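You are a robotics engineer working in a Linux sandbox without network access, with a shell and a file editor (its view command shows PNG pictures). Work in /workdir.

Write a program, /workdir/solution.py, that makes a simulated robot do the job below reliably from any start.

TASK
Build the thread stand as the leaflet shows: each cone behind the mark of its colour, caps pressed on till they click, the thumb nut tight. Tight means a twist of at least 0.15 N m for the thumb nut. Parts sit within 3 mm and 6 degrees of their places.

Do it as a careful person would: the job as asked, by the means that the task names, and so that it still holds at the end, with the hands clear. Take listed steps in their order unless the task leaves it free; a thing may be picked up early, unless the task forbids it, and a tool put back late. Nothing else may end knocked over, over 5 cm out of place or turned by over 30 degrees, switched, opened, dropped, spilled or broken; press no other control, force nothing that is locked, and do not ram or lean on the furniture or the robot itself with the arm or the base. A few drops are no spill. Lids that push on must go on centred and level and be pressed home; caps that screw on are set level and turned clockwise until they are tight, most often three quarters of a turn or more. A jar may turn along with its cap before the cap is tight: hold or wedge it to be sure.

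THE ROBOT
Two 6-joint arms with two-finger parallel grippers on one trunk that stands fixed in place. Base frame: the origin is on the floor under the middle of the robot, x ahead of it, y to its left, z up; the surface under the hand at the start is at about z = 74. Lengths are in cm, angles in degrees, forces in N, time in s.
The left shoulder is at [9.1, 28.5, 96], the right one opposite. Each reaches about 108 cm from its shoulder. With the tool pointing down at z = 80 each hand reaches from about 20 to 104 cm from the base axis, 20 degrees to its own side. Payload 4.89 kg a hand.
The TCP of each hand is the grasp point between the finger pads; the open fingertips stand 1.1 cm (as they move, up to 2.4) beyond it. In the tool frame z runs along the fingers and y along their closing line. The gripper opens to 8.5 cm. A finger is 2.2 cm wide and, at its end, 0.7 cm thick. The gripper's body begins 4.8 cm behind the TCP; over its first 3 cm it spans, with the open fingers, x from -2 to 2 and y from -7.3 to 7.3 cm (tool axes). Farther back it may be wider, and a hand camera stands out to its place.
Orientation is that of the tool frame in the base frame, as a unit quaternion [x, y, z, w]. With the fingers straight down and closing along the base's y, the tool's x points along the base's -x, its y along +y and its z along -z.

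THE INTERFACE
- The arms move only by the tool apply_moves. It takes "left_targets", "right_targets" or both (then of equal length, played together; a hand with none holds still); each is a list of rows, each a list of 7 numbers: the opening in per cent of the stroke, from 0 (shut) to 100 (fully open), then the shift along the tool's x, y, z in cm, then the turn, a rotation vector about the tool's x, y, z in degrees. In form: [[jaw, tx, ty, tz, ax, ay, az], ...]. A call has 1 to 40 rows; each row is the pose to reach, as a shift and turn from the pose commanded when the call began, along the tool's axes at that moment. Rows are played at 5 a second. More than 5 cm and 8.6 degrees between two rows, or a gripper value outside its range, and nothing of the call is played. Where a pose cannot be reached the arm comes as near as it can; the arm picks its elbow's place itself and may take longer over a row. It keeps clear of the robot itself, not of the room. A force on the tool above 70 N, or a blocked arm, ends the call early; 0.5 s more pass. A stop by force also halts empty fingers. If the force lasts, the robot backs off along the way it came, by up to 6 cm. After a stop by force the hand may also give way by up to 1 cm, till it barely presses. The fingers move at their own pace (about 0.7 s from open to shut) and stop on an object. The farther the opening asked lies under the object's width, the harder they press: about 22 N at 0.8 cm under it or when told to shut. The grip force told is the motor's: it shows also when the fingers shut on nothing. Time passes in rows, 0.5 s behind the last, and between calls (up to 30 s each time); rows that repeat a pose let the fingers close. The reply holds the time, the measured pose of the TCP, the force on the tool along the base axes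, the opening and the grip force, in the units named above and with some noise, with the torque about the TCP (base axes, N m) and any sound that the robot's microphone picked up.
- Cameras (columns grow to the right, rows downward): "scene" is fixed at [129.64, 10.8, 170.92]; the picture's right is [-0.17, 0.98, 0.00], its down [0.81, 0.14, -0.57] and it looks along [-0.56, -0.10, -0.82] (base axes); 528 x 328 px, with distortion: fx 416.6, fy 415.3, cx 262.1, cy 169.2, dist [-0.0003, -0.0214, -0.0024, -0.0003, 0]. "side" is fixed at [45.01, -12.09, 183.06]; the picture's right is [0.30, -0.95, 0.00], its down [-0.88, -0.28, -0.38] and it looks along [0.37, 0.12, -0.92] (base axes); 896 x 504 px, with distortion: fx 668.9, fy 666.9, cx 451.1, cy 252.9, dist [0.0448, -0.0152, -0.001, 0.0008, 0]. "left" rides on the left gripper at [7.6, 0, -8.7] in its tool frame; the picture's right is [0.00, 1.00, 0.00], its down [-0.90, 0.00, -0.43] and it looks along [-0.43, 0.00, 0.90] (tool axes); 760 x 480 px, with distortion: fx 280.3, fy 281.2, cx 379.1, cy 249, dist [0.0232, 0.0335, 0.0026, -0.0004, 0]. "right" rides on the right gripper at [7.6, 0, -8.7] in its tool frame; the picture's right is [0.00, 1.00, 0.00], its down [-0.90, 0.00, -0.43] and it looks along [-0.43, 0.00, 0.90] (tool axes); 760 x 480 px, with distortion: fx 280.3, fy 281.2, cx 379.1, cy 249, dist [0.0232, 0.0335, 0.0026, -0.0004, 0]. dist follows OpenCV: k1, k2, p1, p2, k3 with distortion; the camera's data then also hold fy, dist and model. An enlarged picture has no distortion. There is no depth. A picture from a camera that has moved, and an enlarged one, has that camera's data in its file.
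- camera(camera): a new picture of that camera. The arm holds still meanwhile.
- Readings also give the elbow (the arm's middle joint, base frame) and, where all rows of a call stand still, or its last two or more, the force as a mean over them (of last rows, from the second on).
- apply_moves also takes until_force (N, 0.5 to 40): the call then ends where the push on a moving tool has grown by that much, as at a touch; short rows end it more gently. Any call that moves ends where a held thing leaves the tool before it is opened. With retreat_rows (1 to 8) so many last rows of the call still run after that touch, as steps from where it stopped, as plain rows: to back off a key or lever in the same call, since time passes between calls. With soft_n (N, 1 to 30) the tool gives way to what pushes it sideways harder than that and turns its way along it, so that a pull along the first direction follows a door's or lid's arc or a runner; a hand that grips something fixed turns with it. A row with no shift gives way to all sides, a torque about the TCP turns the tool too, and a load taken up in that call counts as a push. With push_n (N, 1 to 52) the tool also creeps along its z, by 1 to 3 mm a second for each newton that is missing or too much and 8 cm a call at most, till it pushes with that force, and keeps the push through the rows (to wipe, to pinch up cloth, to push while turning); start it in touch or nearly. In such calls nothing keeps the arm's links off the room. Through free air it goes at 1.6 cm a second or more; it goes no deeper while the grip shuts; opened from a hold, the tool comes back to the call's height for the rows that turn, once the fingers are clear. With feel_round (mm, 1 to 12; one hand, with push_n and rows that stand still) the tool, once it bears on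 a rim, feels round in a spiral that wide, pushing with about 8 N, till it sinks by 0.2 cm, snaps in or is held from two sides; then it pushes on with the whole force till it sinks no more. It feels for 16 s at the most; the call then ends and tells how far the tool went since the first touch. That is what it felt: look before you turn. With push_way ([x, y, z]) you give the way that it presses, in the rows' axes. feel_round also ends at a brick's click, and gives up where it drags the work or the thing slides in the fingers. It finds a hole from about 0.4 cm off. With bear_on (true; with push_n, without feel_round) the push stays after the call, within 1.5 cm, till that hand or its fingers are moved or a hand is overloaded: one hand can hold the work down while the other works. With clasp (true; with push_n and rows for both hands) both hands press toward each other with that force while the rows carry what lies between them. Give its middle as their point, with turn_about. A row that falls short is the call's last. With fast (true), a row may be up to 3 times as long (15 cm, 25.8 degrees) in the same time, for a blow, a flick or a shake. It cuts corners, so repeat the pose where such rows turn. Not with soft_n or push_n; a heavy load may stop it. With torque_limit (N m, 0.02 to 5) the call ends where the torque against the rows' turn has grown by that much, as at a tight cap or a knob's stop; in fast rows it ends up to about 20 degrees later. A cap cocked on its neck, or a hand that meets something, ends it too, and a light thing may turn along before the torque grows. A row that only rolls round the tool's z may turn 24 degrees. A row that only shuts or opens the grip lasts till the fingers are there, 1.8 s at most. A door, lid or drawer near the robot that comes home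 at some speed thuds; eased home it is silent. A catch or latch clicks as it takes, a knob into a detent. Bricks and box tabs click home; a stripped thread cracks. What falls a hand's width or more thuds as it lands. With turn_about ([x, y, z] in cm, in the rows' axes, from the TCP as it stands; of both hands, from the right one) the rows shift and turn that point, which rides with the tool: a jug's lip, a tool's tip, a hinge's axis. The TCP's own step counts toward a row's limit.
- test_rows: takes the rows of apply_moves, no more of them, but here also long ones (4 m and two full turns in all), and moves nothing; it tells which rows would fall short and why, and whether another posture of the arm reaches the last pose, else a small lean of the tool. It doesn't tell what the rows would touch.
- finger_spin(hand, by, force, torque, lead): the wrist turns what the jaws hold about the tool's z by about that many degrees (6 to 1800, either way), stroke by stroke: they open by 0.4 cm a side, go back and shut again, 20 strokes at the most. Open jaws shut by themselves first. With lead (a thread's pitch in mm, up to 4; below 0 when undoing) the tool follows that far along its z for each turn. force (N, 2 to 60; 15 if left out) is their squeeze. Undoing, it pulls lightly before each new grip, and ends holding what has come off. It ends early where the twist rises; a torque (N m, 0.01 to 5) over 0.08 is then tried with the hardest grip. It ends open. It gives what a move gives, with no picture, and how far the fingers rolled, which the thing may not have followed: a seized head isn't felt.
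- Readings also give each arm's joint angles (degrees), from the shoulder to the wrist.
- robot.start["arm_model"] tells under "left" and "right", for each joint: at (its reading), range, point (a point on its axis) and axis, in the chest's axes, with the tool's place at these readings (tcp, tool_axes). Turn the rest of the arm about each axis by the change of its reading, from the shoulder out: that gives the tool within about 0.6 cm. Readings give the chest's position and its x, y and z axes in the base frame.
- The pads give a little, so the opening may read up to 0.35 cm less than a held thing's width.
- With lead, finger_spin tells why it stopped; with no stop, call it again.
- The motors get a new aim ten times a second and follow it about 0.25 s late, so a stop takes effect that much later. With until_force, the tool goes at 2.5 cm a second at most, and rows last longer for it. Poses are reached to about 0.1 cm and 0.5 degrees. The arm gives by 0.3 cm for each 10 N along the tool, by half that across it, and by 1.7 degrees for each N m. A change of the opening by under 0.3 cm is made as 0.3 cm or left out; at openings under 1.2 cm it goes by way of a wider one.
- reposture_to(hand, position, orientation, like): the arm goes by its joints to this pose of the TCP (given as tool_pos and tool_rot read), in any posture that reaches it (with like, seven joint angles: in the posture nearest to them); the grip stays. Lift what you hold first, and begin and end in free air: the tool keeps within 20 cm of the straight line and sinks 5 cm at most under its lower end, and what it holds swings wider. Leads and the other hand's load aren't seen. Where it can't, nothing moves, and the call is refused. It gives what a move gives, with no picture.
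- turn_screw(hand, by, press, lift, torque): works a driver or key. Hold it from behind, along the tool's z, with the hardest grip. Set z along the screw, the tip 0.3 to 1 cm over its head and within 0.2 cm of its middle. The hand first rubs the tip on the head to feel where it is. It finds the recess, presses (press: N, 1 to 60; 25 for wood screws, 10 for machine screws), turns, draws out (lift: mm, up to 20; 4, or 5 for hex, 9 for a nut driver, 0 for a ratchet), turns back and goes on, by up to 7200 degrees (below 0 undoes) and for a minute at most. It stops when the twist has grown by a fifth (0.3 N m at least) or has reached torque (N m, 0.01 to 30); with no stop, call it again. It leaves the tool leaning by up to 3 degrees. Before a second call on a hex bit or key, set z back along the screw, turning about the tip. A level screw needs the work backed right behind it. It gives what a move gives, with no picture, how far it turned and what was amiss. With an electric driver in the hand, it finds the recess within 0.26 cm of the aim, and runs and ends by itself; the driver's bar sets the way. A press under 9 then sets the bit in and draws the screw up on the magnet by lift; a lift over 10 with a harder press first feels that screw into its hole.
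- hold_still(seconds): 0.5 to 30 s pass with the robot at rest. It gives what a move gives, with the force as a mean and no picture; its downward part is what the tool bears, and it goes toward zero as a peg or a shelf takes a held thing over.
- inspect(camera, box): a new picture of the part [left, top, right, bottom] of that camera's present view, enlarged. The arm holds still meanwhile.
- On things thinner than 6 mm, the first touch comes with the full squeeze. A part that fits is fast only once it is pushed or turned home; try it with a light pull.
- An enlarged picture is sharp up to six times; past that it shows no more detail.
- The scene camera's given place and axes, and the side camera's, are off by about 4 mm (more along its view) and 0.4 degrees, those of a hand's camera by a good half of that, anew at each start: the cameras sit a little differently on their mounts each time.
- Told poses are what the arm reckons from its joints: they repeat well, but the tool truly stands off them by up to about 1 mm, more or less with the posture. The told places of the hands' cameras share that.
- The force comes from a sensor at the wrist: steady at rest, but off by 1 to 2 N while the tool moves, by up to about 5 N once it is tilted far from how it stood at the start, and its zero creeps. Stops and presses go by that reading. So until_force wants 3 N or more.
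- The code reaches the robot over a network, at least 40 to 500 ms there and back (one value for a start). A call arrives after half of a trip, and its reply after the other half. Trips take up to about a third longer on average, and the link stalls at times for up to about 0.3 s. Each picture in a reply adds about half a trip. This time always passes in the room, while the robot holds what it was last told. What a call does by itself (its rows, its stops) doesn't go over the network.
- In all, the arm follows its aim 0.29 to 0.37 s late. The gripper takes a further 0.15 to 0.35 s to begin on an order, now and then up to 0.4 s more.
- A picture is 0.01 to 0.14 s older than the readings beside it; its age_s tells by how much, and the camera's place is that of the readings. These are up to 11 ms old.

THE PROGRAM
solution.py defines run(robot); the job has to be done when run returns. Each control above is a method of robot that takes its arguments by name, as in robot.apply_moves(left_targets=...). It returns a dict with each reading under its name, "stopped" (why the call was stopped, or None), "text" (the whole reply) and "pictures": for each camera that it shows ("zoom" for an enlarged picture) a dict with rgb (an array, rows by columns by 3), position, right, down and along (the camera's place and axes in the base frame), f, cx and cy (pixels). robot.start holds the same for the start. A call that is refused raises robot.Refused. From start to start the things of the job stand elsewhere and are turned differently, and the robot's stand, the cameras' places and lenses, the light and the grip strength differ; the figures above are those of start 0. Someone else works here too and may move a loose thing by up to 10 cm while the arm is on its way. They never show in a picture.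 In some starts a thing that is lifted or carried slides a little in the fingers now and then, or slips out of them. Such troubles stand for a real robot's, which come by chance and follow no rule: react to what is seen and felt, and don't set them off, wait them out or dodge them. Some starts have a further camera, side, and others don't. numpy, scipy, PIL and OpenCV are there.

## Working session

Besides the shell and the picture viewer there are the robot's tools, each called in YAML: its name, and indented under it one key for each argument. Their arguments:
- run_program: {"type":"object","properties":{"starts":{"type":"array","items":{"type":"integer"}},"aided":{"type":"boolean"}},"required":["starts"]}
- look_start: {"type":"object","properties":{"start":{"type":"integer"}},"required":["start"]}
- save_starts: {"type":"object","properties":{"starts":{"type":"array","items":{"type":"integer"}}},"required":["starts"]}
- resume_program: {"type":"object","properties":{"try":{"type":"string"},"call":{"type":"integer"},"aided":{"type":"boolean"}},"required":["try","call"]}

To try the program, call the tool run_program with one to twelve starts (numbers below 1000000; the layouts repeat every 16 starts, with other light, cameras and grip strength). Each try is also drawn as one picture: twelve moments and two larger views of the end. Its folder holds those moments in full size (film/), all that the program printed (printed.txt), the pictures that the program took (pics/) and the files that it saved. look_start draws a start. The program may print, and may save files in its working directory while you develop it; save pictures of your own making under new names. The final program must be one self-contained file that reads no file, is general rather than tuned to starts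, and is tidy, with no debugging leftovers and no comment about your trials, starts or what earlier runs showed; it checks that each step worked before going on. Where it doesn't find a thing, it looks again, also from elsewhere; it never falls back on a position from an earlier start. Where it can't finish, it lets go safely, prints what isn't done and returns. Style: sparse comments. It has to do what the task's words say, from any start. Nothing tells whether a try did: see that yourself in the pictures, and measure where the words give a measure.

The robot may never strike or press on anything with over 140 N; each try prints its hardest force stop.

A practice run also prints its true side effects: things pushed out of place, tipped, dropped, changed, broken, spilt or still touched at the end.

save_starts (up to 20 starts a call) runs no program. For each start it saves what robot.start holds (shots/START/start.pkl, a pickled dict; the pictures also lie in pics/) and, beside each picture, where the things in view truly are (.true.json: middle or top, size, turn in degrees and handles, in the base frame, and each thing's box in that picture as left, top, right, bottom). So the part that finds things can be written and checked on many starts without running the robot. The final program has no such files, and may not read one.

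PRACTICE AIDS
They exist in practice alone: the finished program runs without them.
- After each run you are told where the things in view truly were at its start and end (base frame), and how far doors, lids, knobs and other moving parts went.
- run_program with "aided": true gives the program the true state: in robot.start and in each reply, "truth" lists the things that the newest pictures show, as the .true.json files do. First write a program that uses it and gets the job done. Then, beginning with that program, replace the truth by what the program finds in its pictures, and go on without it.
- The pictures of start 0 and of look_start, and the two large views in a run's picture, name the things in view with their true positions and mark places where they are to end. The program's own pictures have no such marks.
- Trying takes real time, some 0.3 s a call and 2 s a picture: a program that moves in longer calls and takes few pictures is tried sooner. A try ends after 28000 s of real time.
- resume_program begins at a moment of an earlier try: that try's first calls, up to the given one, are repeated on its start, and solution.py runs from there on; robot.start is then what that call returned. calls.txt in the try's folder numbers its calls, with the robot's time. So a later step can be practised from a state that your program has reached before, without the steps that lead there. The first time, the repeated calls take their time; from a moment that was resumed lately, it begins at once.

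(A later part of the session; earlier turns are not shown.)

```bash
cd /workdir; cat src/50_job.py
```

```text
# ---------------------------------------------------------------- the job

def room(points, columns):
    """How far each point is from the nearest of some upright columns (x, y, radius, top)."""
    x, y, radius, top = np.array(columns, float).T
    points = points[..., None, :]
    beside = np.hypot(points[..., 0] - x, points[..., 1] - y) - radius
    return np.hypot(np.maximum(beside, 0), np.maximum(points[..., 2] - top, 0)).min(-1)


def gripping(spot, heading, width, lean=LEAN):
    """The pose that has the pads' lowest corner at a spot."""
    axes = attitude(heading, lean)
    return spot - axes @ corner(width, lean), axes


def raised(pose, rise):
    return pose[0] + rise * UP, pose[1]


def grasp(part, turn, lean):
    """The pose that grips a round part however it lies; the turn and the lean count in the part's own frame."""
    shape, axes = SHAPES[part.kind], part.axes @ attitude(turn, lean)
    tip = part.origin + (shape.grip_height + 1.15) * part.axes[:, 2] + 0.7 * axes[:, 2]
    lowest = tip[2] - np.abs(axes[2, :2]) @ [1.1, shape.width / 2 + 0.5]
    return tip - fingertip(shape.width) * axes[:, 2] + max(part.bottom() + 0.2 - lowest, 0.0) * UP, axes


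def laying(held, spot, axes):
    """The pose with these axes in which a held part rests on a spot."""
    return spot + SHAPES[held.kind].depth(axes @ held.axes) * UP - axes @ held.middle(), axes


class Bench:
    """What is known of the table, and the ways of looking at it."""

    def __init__(self, robot):
        self.robot = robot
        self.arms = self.left, self.right = Arm(robot, "left"), Arm(robot, "right")
        self.origin = self.yaw = self.colours = self.nut_seat = None
        self.loose, self.vacated, self.fallen = [], [], []
        self.stacks = [[] for _ in PIN_PLACES]
        self.uprights = [(SOCKET_BEHIND, 0.0, 1.7, SOCKET_TOP)]
        self.safe_height = CLEAR
        self.lying = {}

    def on_stand(self, x, y, z):
        return at(self.origin + yawed(self.yaw) @ [x, y, 0.0], z)

    def off_stand(self, points):
        return (points - self.origin) @ yawed(self.yaw)

    def ground(self, points):
        """The level of the deck or the table under some points."""
        x, y, _ = self.off_stand(points).T
        return np.where((np.abs(x - 1.6) < 6.2) & (np.abs(y) < 15.8), DECK, TABLE)

    def fixed_columns(self):
        columns = [(*self.on_stand(x, y, 0)[:2], radius, top) for x, y, radius, top in self.uprights]
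        for y, stack in zip(PIN_PLACES, self.stacks):
            xy = self.on_stand(0, y, 0)[:2]
            columns += [(*xy, 0.3, PIN_TOP)] + [(*xy, radius, SEATS[kind] + height) for kind in stack
                                                for radius, height in SHAPES[kind].columns]
        return columns

    def columns(self):
        return self.fixed_columns() + [(*part.origin[:2], radius, part.origin[2] + height) for part in self.loose
                                       for radius, height in SHAPES[part.kind].columns]

    def clearance(self, pose, gap, spot):
        """The room around the hand, leaving out what stands at the spot where it works."""
        balls = hand_balls(gap)
        others = [column for column in self.columns() if apart(column, spot) > 1.0]
        return np.min(room(pose[0] + balls[:, :3] @ pose[1].T, others) - balls[:, 3])

    def approach(self, arm, kind, origin):
        """The best heading to hold a round part at this place, with a mark for it; None if there is none."""
        shape, options = SHAPES[kind], []
        for heading in np.arange(-180.0, 180.0, 4.0):
            pose = gripping(origin + shape.grip_height * UP, heading, shape.width)
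            above = raised(pose, self.safe_height - origin[2])
            if arm.reaches(*pose) and arm.reaches(*above):
                bearing, stretch, _ = arm.posture(*above)
                clearance = self.clearance(pose, shape.opening, origin)
                if clearance > 0.1:
                    winding = abs(arm.wound(*pose) - bearing - 18.0 * arm.outward)
                    options.append((min(clearance, 1.2) + 0.1 * min(stretch, 5.0) - 0.01 * min(winding, 130.0), heading))
        return max(options, default=None)

    def rise(self, arm, height=None):
        """Lifts the hand straight up till the fingers and what they hold are above a height."""
        height = height or self.safe_height
        lowest = arm.point(corner(arm.gap, angles(arm.axes)[1]))[2]
        if arm.held:
            lowest = min(lowest, arm.level())
        if lowest < height - 0.3:
            arm.move((arm.pos + (height - lowest) * UP, arm.axes), pace=2.0)

    def park(self, arm):
        home = np.array([54.0, 48.0 * arm.outward, 104.0])
        if np.linalg.norm(arm.pos - home) > 2.0:
            self.rise(arm)
            arm.move((home, attitude(35.0 * arm.outward, 15.0)))

    def call(self, arm):
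        self.park(self.right if arm is self.left else self.left)
        self.rise(arm)

    def overlook(self, arm, middle, half, turn=15.0, aside=0.0):
        """An enlarged picture of a part of the table, from well above it."""
        self.call(arm)
        arm.opening = STROKE
        eye = at(middle, max(TABLE + 20.0 + 1.1 * half[0], self.safe_height + 13.0))
        for back in np.arange(aside, 40.0, 2.0):
            axes = attitude(arm.posture(eye, attitude(0, 0))[0] + turn * arm.outward, 15.0 + back)
            pos = eye - back * at(unit((eye - arm.root)[:2]), 0) - axes @ arm.lens["position"]
            if arm.reaches(pos, axes):
                break
        arm.move((pos, axes))
        return arm.look([at(middle, FLOOR) + [x * half[0], y * half[1], 0] for x in (-1, 1) for y in (-1, 1)], 2.0)

    def in_sight(self, arm, view, part):
        """Whether the picture shows a part whole, not hidden by the fingers or the stand."""
        shape = SHAPES[part.kind]
        points = part.origin + np.vstack([ring(*row, 6)[:, :3] for row in shape.profile])
        return view.shows(points).all() and not arm.hides(view.eye, points) and not self.behind_stand(view, part)

    def behind_stand(self, view, part):
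        top = part.origin + SHAPES[part.kind].height * UP
        return (room(np.linspace(top, view.eye, 60), self.fixed_columns()).min() == 0
                or self.ground(part.origin) == DECK or self.at_leaflet(part.origin))

    def at_leaflet(self, point):
        x, y, _ = self.off_stand(point)
        return x > 7.5 and abs(y) < 15.5 or x > 9.0 and abs(y) < 25.0

    def notice(self, arm, view, middle, half):
        """Brings the list of loose parts up to date from a picture."""
        seen = [part for part in find_parts(view, middle[:2] - half, middle[:2] + half)
                if not self.behind_stand(view, part)]
        self.loose = seen + [part for part in self.loose
                             if not any(apart(part.origin, new.origin) < 2.0 for new in seen)
                             and not (np.all(np.abs(part.origin - middle)[:2] < np.array(half) - 0.5)
                                      and self.in_sight(arm, view, part))]

    def scan(self, arm, middle, half=(11.5, 11.5), turn=15.0):
        self.notice(arm, self.overlook(arm, middle, half, turn), middle, half)

    def locate_stand(self):
        for arm, y in ((self.right, -6.0), (self.left, 8.0), (self.right, -20.0)):
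            middle = np.array([84.0, y, DECK])
            view = self.overlook(arm, middle, (14.0, 26.0))
            origin, yaw, quality = find_level(view, np.vstack([MARKS, RIM]), DECK, middle - [16, 34, 0],
                                              middle + [24, 34, 0], np.arange(-20.0, 20.5))
            self.origin, self.yaw = origin, yaw
            self.colours = [colour_name(view.colour(self.on_stand(-3.75, y, DECK) + ring(0.3)[:, :3])) for y in PIN_PLACES]
            if quality > 0.45 and set(self.colours) == set(HUES):
                return
        raise GiveUp("the stand with its four marks was not found")

    def survey(self, turn=15.0):
        for arm in (self.right, self.left):
            self.scan(arm, self.on_stand(-9.0, 33.0 * arm.outward, FLOOR), (17.0, 19.0), turn)


class Rescuer(Bench):
    """Finds round parts that have fallen or cannot be taken in the usual way, and stands them at free places."""

    def seek(self, kind, colour, near):
        """Looks for one more part of a kind than is known, the nearest places first."""
        known = self.loose + [Part(name, self.on_stand(0, y, SEATS[name]))
                              for y, stack in zip(PIN_PLACES, self.stacks) for name in stack]
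        on_pins = [Part(kind, self.on_stand(0, y, SEATS[kind] + 0.3), colour=colour) for y in PIN_PLACES if kind != "nut"]
        tiles = [self.on_stand(x, y, FLOOR) for x in (-15.0, 1.0) for y in (-32.0, 0.0, 32.0)]

        def look(middle, half, aside):
            arm = self.left if self.off_stand(middle)[1] > 10.0 else self.right
            view = self.overlook(arm, middle, half, aside=aside)
            mask = tinted(view, colour or kind)
            for part in known:
                if part.kind != "cup" or part in self.loose:
                    mask &= ~silhouette(view, part)
            return arm, (view, mask)

        def fits(picture, spot, ground):
            return [fit_tumbled(*picture, part) for part in likely_poses(picture[0], kind, colour, spot, ground)]

        for middle in [near] + sorted(tiles, key=lambda tile: apart(tile, near)):
            arm, wide = look(middle, (12.0, 18.0), 0.0)
            spots = [spot for spot in tinted_spots(*wide, SHAPES[kind].radius, middle - [14, 22, 0], middle + [14, 22, 0])
                     if not arm.hides(wide[0].eye, spot) and not self.at_leaflet(spot)]
            finds = [max(fits(wide, spot, self.ground(spot) + 0.3), key=lambda fit: fit[0]) for spot in spots[:10]]
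            finds += [fit_tumbled(*wide, part) for part in on_pins]
            for _, mark, part in sorted(finds, key=lambda fit: -fit[1])[:3]:
                note("seek", kind, mark, part.middle(), part.axes[:, 2])
                if mark > 0.35 and all(np.linalg.norm(part.middle() - other.middle()) > 1.0 for other in known):
                    _, close = look(part.middle(), (5.0, 5.0), 10.0)
                    _, again, part = max(fits(close, part.middle(), part.bottom()) + [fit_tumbled(*close, part)],
                                         key=lambda fit: fit[0] + fit_tumbled(*wide, fit[2])[0])
                    note("near", kind, again, part.middle(), part.axes[:, 2], part.bottom())
                    if again > 0.3 and mark + again > 0.85:
                        return part
        return None

    def high(self, pose):
        return at(pose[0], self.safe_height + 8.0), pose[1]

    def ease(self, arm, pose, gap, spot):
        """A mark for a pose in which the hand works at a spot; None if it is out of reach or too tight."""
        _, closing, fingers = pose[1].T
        sideways = np.cross(fingers, unit(pose[0] - arm.root))[2]
        if (fingers[2] > -0.1 or abs(closing[2]) > 0.37 or abs(sideways) > 0.85
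                or not (arm.reaches(*pose) and arm.reaches(*self.high(pose)))):
            return None
        balls = hand_balls(gap)
        balls[:, :3] = pose[0] + balls[:, :3] @ pose[1].T
        centres, radii = np.hsplit(np.vstack([balls, arm.wrist_balls(*pose)]), [3])
        rims = TABLE + np.clip(0.4 * (np.hypot(*(centres - spot)[:, :2].T) - 4.5), 0.0, 2.0)
        above = centres[:, 2] + 0.3 - np.maximum(self.ground(centres), rims)
        beside = room(centres, [column for column in self.columns() if apart(column, spot) > 1.0])
        clearance = np.min(np.minimum(above, beside) - radii[:, 0])
        mark = min(clearance, 0.8) + 0.03 * min(arm.posture(*pose)[1], 10.0) - 2.0 * abs(closing[2])
        return mark if clearance > 0.05 else None

    def regrasp(self, part, gap, tried):
        """Plans how to take a part and lay it down as upright as can be: (arm, turn, lean, place, tool axes there)."""
        shape, grips = SHAPES[part.kind], {}
        for arm, lean, turn in itertools.product(self.arms, range(-170, 181, 10), range(0, 360, 10)):
            pose = grasp(part, turn, lean)
            mark = self.ease(arm, pose, gap, part.middle())
            if mark is not None and all(np.trace(axes.T @ pose[1]) < 2.8 for axes in tried):
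                held = Part(part.kind, (part.origin - pose[0]) @ pose[1], pose[1].T @ part.axes)
                grips.setdefault((arm, lean), []).append((mark, turn, held))
        spots = sorted(self.vacated, key=lambda spot: -room(spot, self.columns()))[:6]
        for tilt in [*np.arange(0.0, shape.tipping - 5.0, 10.0), 95.0, 180.0]:
            plans = []
            for (arm, lean), options in grips.items():
                mark, turn, held = max(options, key=lambda option: option[0])
                for spot, heading in itertools.product(spots, range(0, 360, 15)):
                    axes = attitude(heading, lean - np.sign(lean) * tilt)
                    ease = self.ease(arm, laying(held, spot, axes), gap, spot)
                    if ease is not None and room(spot, self.columns()) > shape.radius + 1.0:
                        toward = (axes @ held.axes[:, 2]) @ unit(arm.root - spot) if tilt > 90.0 else 0.0
                        plans.append((2.0 * mark + ease + toward - 0.003 * abs(lean - 40), arm, turn, lean, spot, axes))
            if plans:
                return max(plans, key=lambda plan: plan[0])[1:]
        return None

    def stand_up(self, part, tried):
        """Takes a part as it lies and sets it down elsewhere; gives the place where it should be now."""
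        shape = SHAPES[part.kind]
        gap = max(shape.opening, 2 * shape.radius + 1.1)
        plan = self.regrasp(part, gap, tried)
        if not plan:
            raise Setback(f"there is no way to grip the {part.kind} as it lies")
        arm, turn, lean, spot, axes = plan
        note("regrasp", arm.side, turn, lean, angles(grasp(part, turn, lean)[1]), spot, angles(axes))
        self.call(arm)
        arm.opening = gap
        pose, hover = grasp(part, turn, lean), shape.depth(part.axes) + 2.0
        tried.append(pose[1])
        arm.move(self.high(pose))
        if arm.probe(raised(pose, hover)[0] - arm.pos, 4.0):
            return part.middle()
        view = arm.look(part.middle(), max(shape.radius, shape.height / 2) + 2.0)
        _, mark, seen = fit_tumbled(view, tinted(view, part.colour or part.kind), part)
        note("hover", mark, seen.middle() - part.middle(), seen.axes[:, 2], seen.bottom())
        if mark > 0.25 and np.linalg.norm(seen.middle() - part.middle()) < 1.5:
            part, pose = seen, grasp(seen, turn, lean)
        way = unit(UP - pose[1][2, 1] * pose[1][:, 1])
        arm.settle(np.zeros(3), pose[0] + hover * way, pose[1], 0.1)
        arm.probe(pose[0] - arm.pos, 4.0)
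        if arm.pos[2] > pose[0][2] + 1.2 or not arm.take(part, 2 * shape.radius):
            return part.middle()
        tried.clear()
        pose = laying(arm.held, spot, axes)
        arm.move(self.high((arm.pos, arm.axes)), pace=2.0)
        arm.move(self.high(pose), pace=3.0)
        arm.probe(raised(pose, -0.8)[0] - arm.pos, 3.0)
        if arm.pos[2] > pose[0][2] + 2.0:
            raise Setback(f"there is no room to set the {part.kind} down")
        arm.held = None
        arm.grip(gap + 0.6)
        arm.move(self.high((arm.pos, arm.axes)), pace=2.0)
        return spot

    def retrieve(self, kind, colour, near, stuck=False):
        """Gets one more part of a kind to stand upright and free; one that is stuck is moved in any case."""
        tried = []
        for _ in range(6):
            part = self.seek(kind, colour, near)
            if part is None:
                break
            if (not stuck and part.axes[2, 2] > 0.99 and part.bottom() < FLOOR + 0.6
                    and any(self.approach(arm, kind, at(part.origin, FLOOR)) for arm in self.arms)):
                self.loose.append(Part(kind, at(part.origin, FLOOR), colour=colour))
                return
            near, stuck = self.stand_up(part, tried), False
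        raise Setback(f"no {kind} could be found and stood up")


class Builder(Rescuer):
    def choose(self, kind, colour, seat):
        """The part to fetch, the arm for it and its heading, and the arm that can set the part in its seat."""
        placers = {arm: self.approach(arm, kind, seat) for arm in self.arms}
        options = []
        for part, picker, placer in itertools.product(self.loose, self.arms, self.arms):
            if part.kind == kind and part.colour == colour and placers[placer]:
                pick = self.approach(picker, kind, part.origin)
                if pick:
                    side = picker.outward * (part.origin[1] + seat[1] - 2 * self.origin[1])
                    options.append((pick[0] + placers[placer][0] + 0.05 * side + 10.0 * (picker is placer),
                                    part, picker, pick[1], placer))
        return max(options, key=lambda option: option[0])[1:] if options else None

    def fetch(self, kind, colour, seat):
        """Gets a part into a hand that can set it in its seat, and gives that arm."""
        looked, surveyed, misses = None, False, 0
        for _ in range(14):
            choice = self.choose(kind, colour, seat)
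            if not choice and not surveyed:
                surveyed = True
                self.survey(35.0)
                continue
            if not choice or misses == 2:
                stuck = [choice[0]] if choice else [part for part in self.loose if (part.kind, part.colour) == (kind, colour)]
                self.loose, misses = [part for part in self.loose if part not in stuck[:1]], 0
                self.retrieve(kind, colour, stuck[0].origin if stuck else seat, bool(stuck))
                continue
            part, picker, heading, placer = choice
            if looked is None or looked[0] is not picker or apart(looked[1], part.origin) > 3.0:
                self.scan(picker, part.origin)
                looked = picker, part.origin
            elif not self.pick(picker, part, heading):
                looked, misses = None, misses + 1
            elif picker is placer:
                return picker
            else:
                self.hand_over(picker, placer)
        raise Setback(f"no {kind} could be picked up")

    def pick(self, arm, part, heading):
        shape = SHAPES[part.kind]
        pose = gripping(part.origin + shape.grip_height * UP, heading, shape.width)
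        arm.opening = shape.opening
        arm.move(raised(pose, self.safe_height - part.origin[2]))
        if arm.probe(raised(pose, shape.height + 1.5 - shape.grip_height)[0] - arm.pos, 4.0):
            return False
        view = arm.look(part.origin + UP * [[0.0], [shape.height]], shape.radius + 1.5)
        seen = [new for new in find_parts(view, part.origin - 4.5, part.origin + 4.5)
                if (new.kind, new.colour) == (part.kind, part.colour) and apart(new.origin, part.origin) < 1.5]
        if not seen:
            self.loose.remove(part)
            self.scan(arm, part.origin)
            return False
        part.origin, _ = fit_part(view, part.kind, seen[0].origin, (0.2, 0.2, 0.3), (8, 5, 3, 2))
        part.origin[2] = np.clip(part.origin[2], TABLE, FLOOR)
        spot = part.origin + shape.grip_height * UP
        arm.settle(corner(shape.width), at(spot, part.origin[2] + shape.height + 1.0), pose[1], 0.08)
        if arm.probe(spot - arm.point(corner(shape.width)), 4.0) or not arm.take(part):
            return False
        self.loose.remove(part)
        self.vacated.append(part.origin)
        self.rise(arm)
        return True

    def release(self, arm):
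        opening = GRIPS[arm.held.kind].opening
        arm.held = None
        arm.grip(opening)
        self.rise(arm)

    def upright(self, arm, heading):
        """Tool axes with this heading that make the held part stand upright."""
        axis = arm.held.axes[:, 2]
        return attitude(heading, np.degrees(np.arctan2(axis[0], -axis[2])))

    def carry(self, arm, goal, axes):
        """Takes the held part, at a safe height and not across the pins, till its origin is over a goal."""
        self.rise(arm)
        way = [goal]
        start, end = self.off_stand(arm.point(arm.held.origin)), self.off_stand(goal)
        if arm.held.kind in SHAPES and abs(start[1] - end[1]) > 8.0:
            way[:0] = [self.on_stand(LANE, y, 0.0) for y in (np.clip(start[1], -19.0, 19.0), np.clip(end[1], -19.0, 19.0))
                       if abs(end[1]) < 19.0 or start[1] * end[1] < 0]
        arm.move(*[(at(point, max(goal[2], self.safe_height)) - axes @ arm.held.origin, axes) for point in way], pace=3.0)
        if not arm.holds():
            raise Setback("a part slipped out of the fingers")

    def set_down(self, arm, spot):
        held = arm.held
        self.carry(arm, spot, self.upright(arm, self.approach(arm, held.kind, spot)[1]))
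        arm.probe(spot - 0.6 * UP - arm.point(held.origin), 3.0)
        self.loose.append(Part(held.kind, spot, colour=held.colour))
        self.release(arm)

    def hand_over(self, arm, other):
        """Sets the held part down at a free place that the other arm reaches."""
        kind, options = arm.held.kind, []
        for spot in self.vacated:
            ways = [self.approach(a, kind, spot) for a in (arm, other)]
            if all(ways) and room(spot, self.columns()) > 4.5:
                options.append((ways[0][0] + ways[1][0], spot))
        if not options:
            raise Setback(f"there is no free place to hand over a {kind}")
        self.set_down(arm, max(options, key=lambda option: option[0])[1])

    def sight(self, arm, top, heading, back, finder, attempt):
        """Looks past the held part at the pin or stud that it goes on; gives its top, or None if that isn't seen."""
        self.carry(arm, top - (back + 0.4 * (attempt % 3)) * yawed(heading)[:, 0], self.upright(arm, heading))
        origin, axes = arm.point(arm.held.origin), arm.axes @ arm.held.axes
        outline = placed(GRIPS[arm.held.kind].outline(origin, axes, arm.point(arm.lens["position"])), origin, axes)
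        view = arm.look(np.vstack([top + ring(1.2)[:, :3], outline[:, :3]]), 0.7)
        held, share = fit_held(view, arm, MARGINS[attempt % 2])
        seen, found = finder(view, top)
        note("sight", held.origin - arm.held.origin, np.degrees(np.arctan2(held.axes[0, 2], -held.axes[2, 2])), share, seen, found, apart(seen, top))
        if share < 0.25 or found < 0.25 + 0.25 * min(apart(seen, top), 1.0):
            return None
        arm.held = held
        return seen

    def enter(self, arm, sight, mouth, heading, depth):
        """Aims the held part by sight and pushes it on lightly, till it has gone some way past the mouth."""
        taken = arm.held
        for attempt, shift in enumerate(((0, 0), (0, 0), (0.12, 0), (-0.12, 0), (0, 0.12), (0, -0.12))):
            arm.held = taken
            seen = sight(attempt)
            if seen is not None:
                aim = seen + yawed(heading) @ at(shift, 0.0)
                arm.settle(arm.held.origin, aim + 0.6 * UP, self.upright(arm, heading))
                arm.heard = ""
                arm.probe(-(depth + 0.85) * UP, 9.0 if depth > 0.5 else 5.0, 0.25)
                note("entered", attempt, arm.point(arm.held.origin) - seen)
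                if arm.level() < mouth[2] - depth:
                    return aim
        raise Setback(f"the {arm.held.kind} did not go on")

    def lower(self, arm, seat, within):
        """Slides the held part down to its seat; tells whether it got there."""
        for force in (5.0, 9.0, 14.0):
            arm.probe(seat - 0.4 * UP - arm.point(arm.held.origin), force)
            note("seated", arm.held.kind, arm.point(arm.held.origin) - seat)
            if arm.level() < seat[2] + within:
                return True
            if not arm.holds():
                break
        return False

    def sits(self, arm, kind, seat, within=0.4):
        """Whether a picture shows the part in its seat."""
        shape = SHAPES[kind]
        origin, found = find_seated(arm.look(seat + UP * [[0.0], [shape.height]], shape.radius + 1.0), kind, seat)
        note("sits", kind, origin - seat, found)
        return found > 0.3 and origin[2] < seat[2] + within

    def press_home(self, arm):
        """Pushes the held cap down, easing any sideways load, till it clicks."""
        rest, pushed = arm.force, np.zeros(3)
        for _ in range(12):
            load = arm.force - rest
            if "snap" in arm.heard or load[2] > 52.0:
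                break
            step = at(np.clip(0.012 * load[:2], -0.1, 0.1), -0.45)
            if arm.nudge(step):
                return "snap" in arm.heard
            pushed += step
        arm.nudge(-pushed * np.clip((arm.force - rest)[2] / 15.0 / max(-pushed[2], 0.1), 0.0, 1.0))
        return "snap" in arm.heard

    def thread_on(self, kind, index):
        seat = self.on_stand(0, PIN_PLACES[index], SEATS[kind])
        arm = self.fetch(kind, self.colours[index] if kind == "cone" else None, seat)
        heading = self.approach(arm, kind, seat)[1]
        top, back = at(seat, PIN_TOP), 1.3 * SHAPES[kind].radius + 0.7 + 0.2 * SHAPES[kind].height
        sight = functools.partial(self.sight, arm, top, heading, back, find_pin)
        seat = at(self.enter(arm, sight, top, heading, 0.55), seat[2])
        felt = self.lower(arm, seat, 0.7 if kind == "cap" else 0.4)
        if kind == "cap":
            felt = self.press_home(arm)
            note("click", felt, arm.point(arm.held.origin) - seat)
        self.release(arm)
        if not self.sits(arm, kind, seat) and not felt:
            raise GiveUp(f"a {kind} did not get down to its seat")
        self.stacks[index].append(kind)
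```

```bash
cd /workdir; cat src/60_top.py; cat log_tail.py full.py build.sh
```

```text
class Finisher(Builder):
    def locate(self, kind, outline, level):
        """Finds the mast or the guide where it lies; gives its origin and its turn."""
        guess = self.lying.get(kind, self.on_stand(-18.0, 0.0, level))
        for shift in ((0, 0), (-5, 0), (0, 12), (0, -12), (8, 0)):
            middle = guess + at(shift, 0.0)
            arm = self.right if middle[1] < 15.0 else self.left
            view = self.overlook(arm, middle, (12.0, 21.0), 10.0)
            origin, yaw, quality = find_level(view, outline, level, middle - [20, 28, 0], middle + [20, 28, 0],
                                              np.arange(0.0, 360.0, 2.0))
            note("locate", kind, origin, yaw, quality)
            if quality > 0.55:
                self.lying[kind] = origin + yawed(yaw) @ outline[:, :3].mean(0)
                return origin, yaw
        raise Setback(f"the {kind} was not found")

    def best_grip(self, leans, poses):
        """The arm and the lean with the most reach to spare in all the poses that go with a lean."""
        def spare(option):
            arm, lean = option
            return min(min(arm.posture(*pose)[1], 4.0 + arm.posture(*pose)[2]) for pose in poses(lean))

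        return max(itertools.product(self.arms, leans), key=spare)

    def pick_lying(self, arm, part, outline, yaw, spot, turn, lean):
        """Grips a lying part at a spot in its own frame, with the heading turned against its x axis."""
        grip = GRIPS[part.kind]
        self.call(arm)
        arm.opening = grip.opening
        pose = gripping(part.origin + yawed(yaw) @ spot, yaw + turn, grip.width, lean)
        arm.move((arm.pos, pose[1]), raised(pose, 8.0))
        if arm.probe(raised(pose, 4.0)[0] - arm.pos, 4.0):
            raise Setback("something is in the way of the hand")
        view = arm.look(placed(outline, part.origin, yawed(yaw))[:, :3], 2.0)
        origin, yaw, found = find_near(view, outline, part.origin, yaw, ((3.0, 0.1), (3.0, 0.1), (0, 1)), (0.2, 0.2, 0.1, 1.0))
        note("take", origin, yaw, found)
        if found < 0.5 or apart(origin, part.origin) > 1.5:
            raise Setback(f"the {part.kind} is no longer in its place")
        goal = origin + yawed(yaw) @ spot
        arm.settle(corner(grip.width, lean), goal + 2.0 * UP, attitude(yaw + turn, lean))
        if (arm.probe(goal - arm.point(corner(grip.width, lean)), 4.0)
                or not arm.take(Part(part.kind, origin, yawed(yaw) @ part.axes))):
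            raise Setback(f"the {part.kind} could not be gripped")
        arm.move((arm.pos + 3.0 * UP, arm.axes), pace=1.0)

    def sight_socket(self, arm, socket, attempt):
        """Looks along the held mast at the socket; gives the socket's mouth, or None if that isn't seen."""
        hover = (2.5, 4.5, 3.5)[attempt % 3]
        self.rise(arm, SOCKET_TOP + 1.0)
        axes = self.upright(arm, 180.0 + self.yaw)
        arm.move((socket + hover * UP - axes @ arm.held.origin, axes), pace=2.0)
        held, share = fit_held(arm.look(), arm, MARGINS[attempt % 2])
        if share < 0.5:
            return None
        arm.held = held
        view = arm.look([socket, socket + (hover + 2.5) * UP], 1.5)
        arm.held, _ = fit_held(view, arm)
        socket, _, quality = find_level(view, SOCKET, SOCKET_TOP, socket - 3.0, socket + 3.0, [self.yaw], 0.04)
        note("socket", socket, quality)
        return socket if quality > 0.45 else None

    def fit_mast(self):
        origin, yaw = self.locate("mast", MAST, FLOOR + 0.6)
        socket, spot = self.on_stand(SOCKET_BEHIND, 0.0, SOCKET_TOP), np.array([12.8, 0.0, -0.45])
        arm, lean = self.best_grip([45.0], lambda lean: (
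            gripping(origin + yawed(yaw) @ spot + 8.0 * UP, yaw + 180.0, 1.2, lean),
            gripping(at(socket, CLEAR + 12.8), self.yaw + 180.0, 1.2, lean - 90.0)))
        mast = Part("mast", origin, np.array([[0.0, 0, 1], [0, -1, 0], [1, 0, 0]]))
        self.pick_lying(arm, mast, MAST, yaw, spot, 180.0, lean)
        arm.convey(at(arm.pos, CLEAR + 13.0), arm.axes)
        axes = self.upright(arm, 180.0 + self.yaw)
        arm.convey(self.on_stand(-12.0, 0.0, CLEAR + 1.0) - axes @ arm.held.origin, axes)
        self.carry(arm, socket, axes)
        mouth = self.enter(arm, functools.partial(self.sight_socket, arm, socket), socket, 180.0 + self.yaw, 0.7)
        if not self.lower(arm, at(mouth, SEATS["mast"]), 0.4) and arm.level() > SEATS["mast"] + 1.2:
            raise Setback("the mast sticks in its socket")
        arm.held = None
        arm.grip(3.0)
        arm.move((arm.pos - 7.0 * arm.axes[:, 2], arm.axes), pace=2.0)
        self.uprights.append((SOCKET_BEHIND, 0.0, 0.9, STUD_TOP))
        self.safe_height = STUD_TOP + 2.0

    def fit_guide(self):
        origin, yaw = self.locate("guide", GUIDE, FLOOR)
        top, spot = self.on_stand(SOCKET_BEHIND, 0.0, STUD_TOP), np.array([0.0, 0.0, 0.25])
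        arm, lean = self.best_grip(np.arange(24.0, 41.0, 2.0), lambda lean: (
            gripping(origin + 8.0 * UP, yaw, 2.2, lean), gripping(top + 2.0 * UP, self.yaw, 2.2, lean)))
        bearing = arm.posture(*gripping(top, self.yaw, 2.2, lean))[0]
        heading = bearing + arm.outward * max(arm.outward * (self.yaw - bearing), 0.0)
        while arm.posture(*gripping(top, heading, 2.2, lean))[2] < 1.5:
            heading += 0.5 * arm.outward
        note("guide grip", arm.side, lean, heading, self.yaw)
        self.pick_lying(arm, Part("guide", origin), GUIDE_MIDDLE, yaw, spot, 0.0, lean)
        self.vacated.append(origin - 3.0 * yawed(yaw)[:, 0])
        arm.convey(arm.pos + 5.0 * UP, arm.axes)
        axes = self.upright(arm, heading + 4.0 * arm.outward)
        arm.convey(self.on_stand(-20.0, 0.0, self.safe_height) - axes @ arm.held.origin, axes)
        sight = functools.partial(self.sight, arm, top, heading, 2.8, functools.partial(find_stud, TENON, self.yaw))
        mouth = self.enter(arm, sight, top, heading, 1.75)
        if not self.lower(arm, at(mouth, SEATS["guide"]), 0.3) and arm.level() > SEATS["guide"] + 0.75:
            raise Setback("the guide sticks on the mast")
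        self.release(arm)
        self.uprights += [(0.0, y, 1.0, SEATS["guide"] + 1.3) for y in np.arange(-12.5, 13.0)]

    def set_nut(self):
        seat = self.on_stand(SOCKET_BEHIND - 0.3, 0.0, SEATS["nut"])
        arm = self.fetch("nut", None, seat + 0.7 * UP)
        heading, top = self.approach(arm, "nut", seat + 0.7 * UP)[1], at(seat, STUD_TOP)
        sight = functools.partial(self.sight, arm, top, heading, 3.4, functools.partial(find_stud, CROWN, self.yaw))
        mouth = self.enter(arm, sight, top, heading, 0.3)
        self.release(arm)
        self.nut_seat = at(mouth, seat[2])

    def tighten_nut(self):
        """Runs the nut down in strokes about the stud, the camera under the hand, as the wrist turns farthest so."""
        shape, spot = SHAPES["nut"], self.nut_seat + 0.4 * UP

        def pose(heading, rise=0.0):
            return gripping(spot + rise * UP, heading, shape.width, -42.0)

        def wind(end):
            start = angles(arm.axes)[0] % 360.0
            arm.move(*[pose(heading) for heading in np.linspace(start, end, int(abs(end - start) / 7.5) + 2)[1:]])

        ranges = {arm: [h for h in self.yaw + np.arange(105.0, 256.0) if arm.reaches(*pose(h, 2.0))] for arm in self.arms}
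        arm = max(ranges, key=lambda arm: len(ranges[arm]))
        if len(ranges[arm]) < 50:
            raise GiveUp("the nut is out of reach")
        low, high = ranges[arm][0], ranges[arm][-1]
        middle = (low + high) / 2
        self.call(arm)
        arm.opening = shape.opening
        arm.move(pose(middle, 5.0))
        if arm.probe(-5.0 * UP, 5.0):
            raise Setback("something is in the way at the nut")
        twist, turned, firm = 0.0, 0.0, 0
        for stroke in itertools.count():
            testing = twist > TIGHT / 2
            wind(middle + 20.0 if testing else high)
            rest = arm.twist(spot) if testing else None
            arm.grip(0.0)
            if abs(arm.gap - shape.width) > 0.35:
                raise GiveUp("the nut is no longer on the stud")
            # On a tight nut the twist swells and sinks as the pads slip over its flats.
            for turn in [5.0] * 8 if testing else [high - low - 7.0 * (stroke % 4)]:
                arm.swing(spot, -turn)
                twist, turned = arm.twist(spot), turned + turn
                if testing and twist - rest > TIGHT + 0.04:
                    break
            # The sensor's zero depends on the pose, so it is read again with the fingers open.
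            arm.grip(shape.opening)
            twist -= arm.twist(spot)
            note("twist", stroke, testing, twist)
            if testing and twist > TIGHT:
                firm += 1
                if firm >= 2 and self.sits(arm, "nut", self.nut_seat, 0.25):
                    return
            if firm == 6 or turned > 15 * 360.0:
                raise GiveUp("the nut does not get down tight")


class Job(Finisher):
    def steps(self):
        stacking = [(f"the {kind} on pin {index + 1}", functools.partial(self.thread_on, kind, index))
                    for kind in ("cup", "holder", "cone", "cap") for index in (0, 3, 1, 2)]
        return [("finding the parts", self.prepare), *stacking, ("the mast", self.fit_mast),
                ("the thread guide", self.fit_guide), ("the thumb nut", self.set_nut),
                ("tightening the thumb nut", self.tighten_nut)]

    def prepare(self):
        for arm in self.arms:
            arm.calibrate()
        for arm in self.arms:
            self.park(arm)
        self.locate_stand()
        self.survey()

    def put_back(self, arm):
        """Returns the held part to where it was taken, by the way that it came."""
        self.rise(arm)
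        pos, axes = arm.route[0]
        arm.move(*(arm.route[:0:-1] or [(at(pos, arm.pos[2]), axes)]), pace=3.0)
        arm.probe(pos - 0.5 * UP - arm.pos, 4.0)
        self.release(arm)

    def let_go(self):
        for arm in self.arms:
            if arm.holds():
                self.put_back(arm)
            elif arm.held and arm.held.kind in SHAPES:
                self.fallen.append((arm.held.kind, arm.held.colour, arm.point(arm.held.origin)))
            arm.held = None
            if arm.pos[2] < self.safe_height + 1.0:
                arm.grip(max(arm.opening, arm.gap + 1.2))
            self.park(arm)

    def attempt(self, step):
        for count in range(5):
            try:
                if count:
                    self.let_go()
                    self.locate_stand()
                    while self.fallen:
                        self.retrieve(*self.fallen.pop())
                    self.survey()
                return step()
            except Setback as setback:
                print(f"Trying again: {setback}.")
                note("SETBACK", setback)
        raise GiveUp("five attempts failed")


def run(robot):
    job = Job(robot)
    steps = job.steps()
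    try:
        while steps:
            note("=====", steps[0][0])
            job.attempt(steps[0][1])
            steps.pop(0)
            checkpoint(job, str(len(steps)))
    except (GiveUp, robot.Refused) as reason:
        print(f"Stopped: {reason}. Not done: {', '.join(name for name, _ in steps)}.")
    try:
        job.let_go()
    except (Setback, robot.Refused) as reason:
        print(f"The hands are not clear: {reason}.")
    if not steps:
        print("The thread stand is built.")


import pickle as _pk
_LOG=open('log.txt','w'); _PICS=[]
np.set_printoptions(precision=2,suppress=True,linewidth=200)
def note(*a):
    a=[np.round(x,0) if isinstance(x,tuple) else x for x in a]
    _LOG.write(' '.join(('%.2f'%x if isinstance(x,float) else str(x)) for x in a)+'\n'); _LOG.flush()
_read=Arm.read
def _rd(self,reply):
    _read(self,reply)
    import sys as _s
    f=_s._getframe(1); names=[]
    while f and len(names)<4:
        if f.f_code.co_name not in ('send','follow'): names.append(f.f_code.co_name)
        f=f.f_back
    extra=[l[:160] for l in reply['text'].split('\n') if not l.startswith(('left_','right_','chest','clock','left joints','right joints'))]
    extra=[('TOUCH' if 'changed by as much' in l else l) for l in extra]
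    note('  .',reply['clock'],self.side[0],'<'.join(names[:3]),self.pos,np.round(angles(self.axes),1),'g',self.gap,'F',np.round(self.force,1),'T',reply[self.side+'_wrist_torque'][2],'q7',reply[self.side+'_joint angles'][6],*extra)
Arm.read=_rd
_look=Arm.look
def _lk(self,*a,**k):
    import sys as _s
    v=_look(self,*a,**k)
    who=_s._getframe(1).f_code.co_name
    note('  PIC',len(_PICS),self.side,who)
    _PICS.append(dict(who=who,side=self.side,pos=self.pos,axes=self.axes,gap=self.gap,mount=self.mount.copy(),pic=v.picture,held=self.held and Part(self.held.kind,self.held.origin.copy(),self.held.axes.copy(),self.held.colour)))
    T=self.robot.last.get('truth'); _PICS[-1]['truth']=T; _PICS[-1]['call']=self.robot.n
    if T and self.held:
        T=T['things'] if isinstance(T,dict) else T
        h=self.held; ax=self.axes@h.axes
        c=self.point(h.origin)+ax@({'mast':[0,0,9.85],'guide':[-2.35,0,.7]}.get(h.kind) or [0,0,SHAPES[h.kind].height/2])
        t=min(T,key=lambda t:np.linalg.norm(np.array(t['centre'])-c))
        note('TRUE',h.kind,t['name'].split()[-1],(np.array(t['centre'])-c)@yawed(angles(self.axes)[0]),t['tilt'],'believed tilt',float(np.degrees(np.arccos(min(1,ax[2,2])))))
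    return v
Arm.look=_lk
_vi=View.__init__
def _v(self,picture,*a,**k):
    _vi(self,picture,*a,**k); self.picture=picture
View.__init__=_v
def dump():
    out=[]
    for p in _PICS:
        q=dict(p); q['pic']={k:(v if k!='rgb' else cv2.imencode('.jpg',v,[1,95])[1]) for k,v in p['pic'].items()}
        if q['held'] is not None and not isinstance(q['held'],(tuple,np.ndarray)): q['held']=dict(vars(q['held']))
        out.append(q)
    _pk.dump(out,open('views.pkl','wb'))
class Counted:
    def __init__(s,r,n=0): s.r=r; s.n=n; s.start=r.start; s.Refused=r.Refused
    def __getattr__(s,k):
        f=getattr(s.r,k)
        def g(**kw):
            s.n+=1; s.last=f(**kw); return s.last
        return g
def _plain(o):
    if isinstance(o,Part): return ('__part',o.kind,o.origin,o.axes,o.colour)
    if isinstance(o,list): return [_plain(x) for x in o]
    return o
def _rich(o):
    if isinstance(o,tuple) and len(o) and isinstance(o[0],str) and o[0]=='__part': return Part(*o[1:])
    if isinstance(o,list): return [_rich(x) for x in o]
    return o
def checkpoint(job,name):
    st={k:_plain(v) for k,v in vars(job).items() if k not in('robot','arms','left','right')}
    arms=[{k:_plain(v) for k,v in vars(a).items() if k not in('robot','reply')} for a in job.arms]
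    for a in arms: a['lens']=dict(a['lens'],rgb=None)
    _pk.dump((st,arms,job.robot.n),open(f'ck_{name}.pkl','wb')); note('CHECKPOINT',name,job.robot.n)
def restore(robot,blob,cls):
    import base64
    st,arms,n=_pk.loads(base64.b64decode(blob)); robot=Counted(robot,n)
    job=cls.__new__(cls); vars(job).update({k:_rich(v) for k,v in st.items()}); job.robot=robot; job.arms=[]
    for d in arms:
        a=Arm.__new__(Arm); vars(a).update({k:_rich(v) for k,v in d.items()}); a.robot=robot; a.lens['rgb']=np.zeros((480,760,3),np.uint8); job.arms.append(a)
    job.arms=job.left,job.right=tuple(job.arms)
    return job
def guarded(f):
    def run(robot):
        import traceback
        try: f(robot)
        except Exception: print(traceback.format_exc()[-700:]); note(traceback.format_exc())
        dump()
    return run
_run=run
@guarded
def run(robot): _run(Counted(robot))
#!/bin/bash
# usage: build.sh [dev tail files]
cd /workdir; cat src/[0-9]*.py "$@" > solution.py; python3 -m py_compile solution.py
```

```bash
cd /workdir; ls runs/022_start207 | head -30; grep -n "did not get" runs/022_start207/log.txt | head; cat runs/022_start207/printed.txt | head -30; cat ctx.sh lg.sh
```

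```text
calls.txt
ck_18.pkl
ck_19.pkl
ck_20.pkl
film
film.png
log.txt
pics
printed.txt
solution.py
views.pkl
96:SETBACK the right arm did not get to its place
127:SETBACK the right arm did not get to its place
158:SETBACK the right arm did not get to its place
189:SETBACK the right arm did not get to its place
220:SETBACK the right arm did not get to its place
Trying again: the right arm did not get to its place.
Trying again: the right arm did not get to its place.
Trying again: the right arm did not get to its place.
Trying again: the right arm did not get to its place.
Trying again: the right arm did not get to its place.
Stopped: five attempts failed. Not done: the cup on pin 2, the cup on pin 3, the holder on pin 1, the holder on pin 4, the holder on pin 2, the holder on pin 3, the cone on pin 1, the cone on pin 4, the cone on pin 2, the cone on pin 3, the cap on pin 1, the cap on pin 4, the cap on pin 2, the cap on pin 3, the mast, the thread guide, the thumb nut, tightening the thumb nut.
#!/bin/bash
# ctx.sh run pattern before after
sed 's/<run<run//; s/<run//; s/<attempt//; s/q7 \([-0-9]*\)\.[0-9]*/q\1/; s/  */ /g; s/; the commanded.*//' /workdir/runs/$1/log.txt | grep -B${3:-4} -A${4:-0} -- "$2" | cut -c1-${5:-160}
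#!/bin/bash
# lg.sh run [tail n]
sed 's/<run<run//; s/<run//; s/q7 \([-0-9]*\)\.[0-9]*/q\1/; s/  */ /g' /workdir/runs/$1/log.txt | tail -${2:-40} | cut -c1-${3:-170}
```

```bash
cd /workdir; sed 's/<run<run//; s/<run//; s/<attempt//; s/  */ /g' runs/022_start207/log.txt | sed -n 62,130p | cut -c1-260
```

```text
 . 95.10 r probe<lower<thread_on [ 85.58 -12.72 77.98] [-3.7 39.8] g 5.56 F [-1.2 0.7 -0.4] T -0.04 q7 -165.80 TOUCH
seated cup [0.01 0.02 0.05]
 . 96.70 r grip<release<thread_on [ 85.58 -12.71 77.99] [-3.7 39.8] g 6.88 F [-0.9 0.4 -0.6] T -0.01 q7 -165.80
 . 98.80 r move<rise<release [ 85.58 -12.74 88.57] [-3.9 39.8] g 6.88 F [-1.1 0.6 -1.3] T -0.08 q7 -165.80
 PIC 12 right sits
sits cup [ 0.02 -0. -0.03] 0.85
CHECKPOINT 18 48
===== the cup on pin 2
 . 103.30 r move<park<call [ 54.08 -48.03 103.96] [-35. 15.1] g 6.88 F [ 0.1 0.3 -0.9] T -0.01 q7 -166.90
 . 105.70 l move<overlook<scan [65. 24.07 96.2 ] [11.8 15.2] g 8.52 F [-0.4 1.3 -0.1] T -0.04 q7 -162.50
 PIC 13 left overlook
 . 108.20 l move<pick<fetch [69.43 25.15 89. ] [11.9 40. ] g 6.91 F [-1. 2. 0.6] T -0.17 q7 -164.60
 . 113.20 l probe<pick<fetch [69.48 25.09 79.43] [11.9 40. ] g 6.91 F [-0.4 2.5 0.4] T -0.22 q7 -164.60
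 PIC 14 left pick
 . 115.50 l move<rise<call [69.49 25.08 88.57] [11.9 40. ] g 6.91 F [-0.9 2.5 -0.5] T -0.24 q7 -164.60
 . 117.30 l move<overlook<scan [65.02 24.17 96.29] [12.1 14.7] g 8.52 F [-0.7 0.5 0. ] T -0.04 q7 -162.40
 PIC 15 left overlook
 . 120.40 l move<park<call [ 53.94 48.06 103.93] [35.1 15.1] g 8.52 F [0. 0.7 0.1] T -0.04 q7 -167.00
 . 122.80 r move<overlook<scan [ 65.6 -23.95 96.32] [-11.9 14.7] g 8.47 F [ 0. -0.5 -0.4] T 0.02 q7 -162.40
 PIC 16 right overlook
 . 125.40 r move<pick<fetch [ 70.38 -24.97 89.09] [-11.7 40.4] g 6.88 F [-1.3 0.5 -1.2] T -0.02 q7 -164.90
 . 130.40 r probe<pick<fetch [ 70.23 -24.91 79.38] [-11.7 40.3] g 6.88 F [-0.9 0.7 -1.3] T -0.02 q7 -164.80
 PIC 17 right pick
 . 131.90 r move<settle<pick [ 70.24 -24.92 79.02] [-11.8 40.3] g 6.88 F [-1.5 0.4 -1.3] T 0.02 q7 -164.80
 . 133.90 r probe<pick<fetch [ 70.2 -25.01 76.89] [-11.8 40.3] g 6.88 F [-0.9 0.6 -1.4] T -0.04 q7 -164.90
 . 135.50 r grip<take<pick [ 70.2 -25.01 76.9 ] [-11.8 40.3] g 5.56 F [-1. 0.5 -1. ] T -0.04 q7 -164.90
 . 137.90 r move<rise<pick [ 70.25 -25.03 89.07] [-11.7 40.3] g 5.56 F [-1. 0.4 -2.2] T -0.01 q7 -164.90
 . 143.10 r move<carry<sight [ 74.55 -22.62 89.06] [-177.9 40.5] g 5.56 F [ 0.6 -0.6 1.3] T -0.07 q7 1.80
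 . 148.30 r move<carry<sight [ 78.87 -20.11 89.09] [15.8 40.4] g 5.56 F [-1.1 0.3 -1.1] T -0.05 q7 171.20
 . 149.30 r move<carry<sight [ 78.97 -20.13 89.12] [11.2 40.2] g 5.56 F [-0.9 0.1 -1.1] T -0.01 q7 175.50 right hand out of reach, approached as far as the arm can: row 1 (row 1: joint 6 at its end (1 is at the shoulder); short by 0.2 cm and 4.0 degrees)
 . 153.90 r move<carry<sight [ 80.39 -28.79 89.01] [153.3 40.4] g 5.56 F [ 0.4 -0.7 1.6] T -0.04 q7 17.10 right hand out of reach, approached as far as the arm can: row 19 (row 19: joint 3 at its end (1 is at the shoulder); short by 0.4 cm and 7.0 degrees)
 . 154.90 r move<carry<sight [ 80.28 -28.86 89.02] [154.4 40.3] g 5.56 F [ 1.1 -0.4 1.9] T 0.00 q7 16.30 right hand out of reach, approached as far as the arm can: row 1 (row 1: joint 3 at its end (1 is at the shoulder); short by 0.4 cm and 6.0 degrees)
 . 155.80 r move<carry<sight [ 80.14 -28.72 89.03] [156.2 39.8] g 5.56 F [ 1. -0.4 1.7] T -0.02 q7 15.30 right hand out of reach, approached as far as the arm can: row 1 (row 1: joint 3 at its end (1 is at the shoulder); short by 1.0 cm and 7.0 degrees)
 . 156.80 r move<carry<sight [ 80.12 -28.82 89.04] [156.6 39.8] g 5.56 F [ 0.7 -0.6 1.6] T -0.06 q7 15.00 right hand out of reach, approached as far as the arm can: row 1 (row 1: joint 3 at its end (1 is at the shoulder); short by 1.0 cm and 7.0 degrees)
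SETBACK the right arm did not get to its place
 . 162.40 r move<put_back<let_go [ 67.24 -26.41 89.04] [-35.5 40.4] g 5.56 F [-1.3 0.7 -2.3] T 0.04 q7 -139.70
 . 164.40 r move<put_back<let_go [ 70.17 -25.06 88.98] [-11.6 40.5] g 5.56 F [-1.4 0.3 -1.9] T 0.01 q7 -165.20
 . 170.60 r probe<put_back<let_go [ 70.19 -24.97 76.88] [-11.6 40.6] g 5.56 F [-1.4 0.9 -0.3] T -0.02 q7 -165.10 TOUCH
 . 172.30 r grip<release<put_back [ 70.19 -24.97 76.88] [-11.6 40.6] g 6.88 F [-1.2 0.7 -1.1] T -0.01 q7 -165.10
 . 174.50 r move<rise<release [ 70.2 -24.96 88.59] [-11.6 40.6] g 6.88 F [-1. 0.3 -1.7] T 0.00 q7 -165.10
 . 177.30 r move<park<let_go [ 53.96 -47.96 104.01] [-34.7 15.3] g 6.88 F [-0.2 0.1 -0.4] T 0.02 q7 -167.10
 . 180.90 r move<overlook<locate_stand [79.2 -6.19 98.95] [ 0.7 14.6] g 8.47 F [ 0. -0.3 0. ] T 0.01 q7 -163.30
 PIC 18 right overlook
 . 184.00 r move<overlook<scan [ 72.07 -32.21 102.17] [-19.5 14.9] g 8.47 F [ 0.2 0. -0.8] T -0.01 q7 -162.60
 PIC 19 right overlook
 . 187.00 r move<park<call [ 53.98 -47.98 103.97] [-35.1 15.2] g 8.47 F [-0.3 0. -0.7] T 0.01 q7 -166.70
 . 189.40 l move<overlook<scan [ 72.89 30.41 102.21] [17.9 15. ] g 8.52 F [-0.2 1.1 -0.2] T -0.04 q7 -162.60
 PIC 20 left overlook
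 . 192.70 l move<park<call [ 54.08 48.08 104.01] [34.7 14.9] g 8.52 F [0.3 0.2 0.2] T -0.01 q7 -167.30
 . 195.10 r move<overlook<scan [ 65.76 -24.01 96.24] [-11.6 15.1] g 8.47 F [-0.2 -0.3 -0.7] T 0.01 q7 -162.70
 PIC 21 right overlook
 . 197.70 r move<pick<fetch [ 70.34 -25.04 89.07] [-12.1 39.8] g 6.88 F [-1.3 0.6 -0.9] T -0.01 q7 -164.50
 . 202.70 r probe<pick<fetch [ 70.32 -24.91 79.43] [-12.1 39.8] g 6.88 F [-1.3 0.9 -1. ] T -0.04 q7 -164.40
 PIC 22 right pick
 . 204.30 r move<settle<pick [ 70.2 -24.97 79.05] [-12.1 39.8] g 6.88 F [-1.3 1.1 -1.5] T -0.06 q7 -164.40
 . 206.30 r probe<pick<fetch [ 70.27 -24.92 76.77] [-12.1 39.8] g 6.88 F [-1. 0.2 -1.1] T 0.02 q7 -164.40
 . 207.90 r grip<take<pick [ 70.27 -24.92 76.79] [-12.1 39.8] g 5.56 F [-0.8 0.2 -1. ] T 0.00 q7 -164.40
 . 210.30 r move<rise<pick [ 70.23 -24.93 89.01] [-12.1 39.8] g 5.56 F [-0.9 0.6 -1.9] T -0.05 q7 -164.40
 . 215.60 r move<carry<sight [ 74.6 -22.53 89.04] [-178.3 39.9] g 5.56 F [ 0.5 -0.5 1.6] T -0.05 q7 1.90
 . 220.80 r move<carry<sight [ 78.86 -20.14 89.03] [15.7 39.8] g 5.56 F [-1.1 0.7 -1. ] T -0.09 q7 171.10
 . 221.80 r move<carry<sight [ 79.09 -20.07 89.03] [11.6 39.9] g 5.56 F [-0.8 0.5 -0.8] T -0.05 q7 175.20 right hand out of reach, approached as far as the arm can: row 1 (row 1: joint 6 at its end (1 is at the shoulder); short by 0.2 cm and 3.0 degrees)
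 . 226.60 r move<carry<sight [ 80.34 -28.92 88.97] [156. 39.3] g 5.56 F [ 0.7 -0.1 2. ] T 0.04 q7 15.50 right hand out of reach, approached as far as the arm can: row 19 (row 19: joint 3 at its end (1 is at the shoulder); short by 0.4 cm and 4.0 degrees)
 . 227.60 r move<carry<sight [ 80.27 -28.98 88.91] [157.4 39.2] g 5.56 F [ 0.5 -0.4 2.2] T -0.04 q7 14.50 right hand out of reach, approached as far as the arm can: row 1 (row 1: joint 3 at its end (1 is at the shoulder); short by 0.4 cm and 6.0 degrees)
 . 228.60 r move<carry<sight [ 80.17 -28.83 88.92] [158.6 38.9] g 5.56 F [ 0.9 -0.3 2.2] T -0.02 q7 13.60 right hand out of reach, approached as far as the arm can: row 1 (row 1: joint 3 at its end (1 is at the shoulder); short by 1.0 cm and 6.0 degrees)
 . 229.50 r move<carry<sight [ 80.08 -29.03 88.9 ] [160.1 38.9] g 5.56 F [ 1. -0.2 2.1] T 0.01 q7 12.50 right hand out of reach, approached as far as the arm can: row 1 (row 1: joint 3 at its end (1 is at the shoulder); short by 1.0 cm and 6.0 degrees)
SETBACK the right arm did not get to its place
 . 235.20 r move<put_back<let_go [ 67.67 -26.27 88.86] [-35.4 39.9] g 5.56 F [-1. 0.3 -1.5] T 0.03 q7 -139.60
 . 237.10 r move<put_back<let_go [ 70.27 -24.95 88.91] [-12.1 40. ] g 5.56 F [-1.6 0.6 -1.7] T -0.02 q7 -164.50
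 . 243.10 r probe<put_back<let_go [ 70.3 -24.95 77.05] [-12.1 40. ] g 5.56 F [-1.2 1.2 -1.7] T -0.08 q7 -164.50 TOUCH
```

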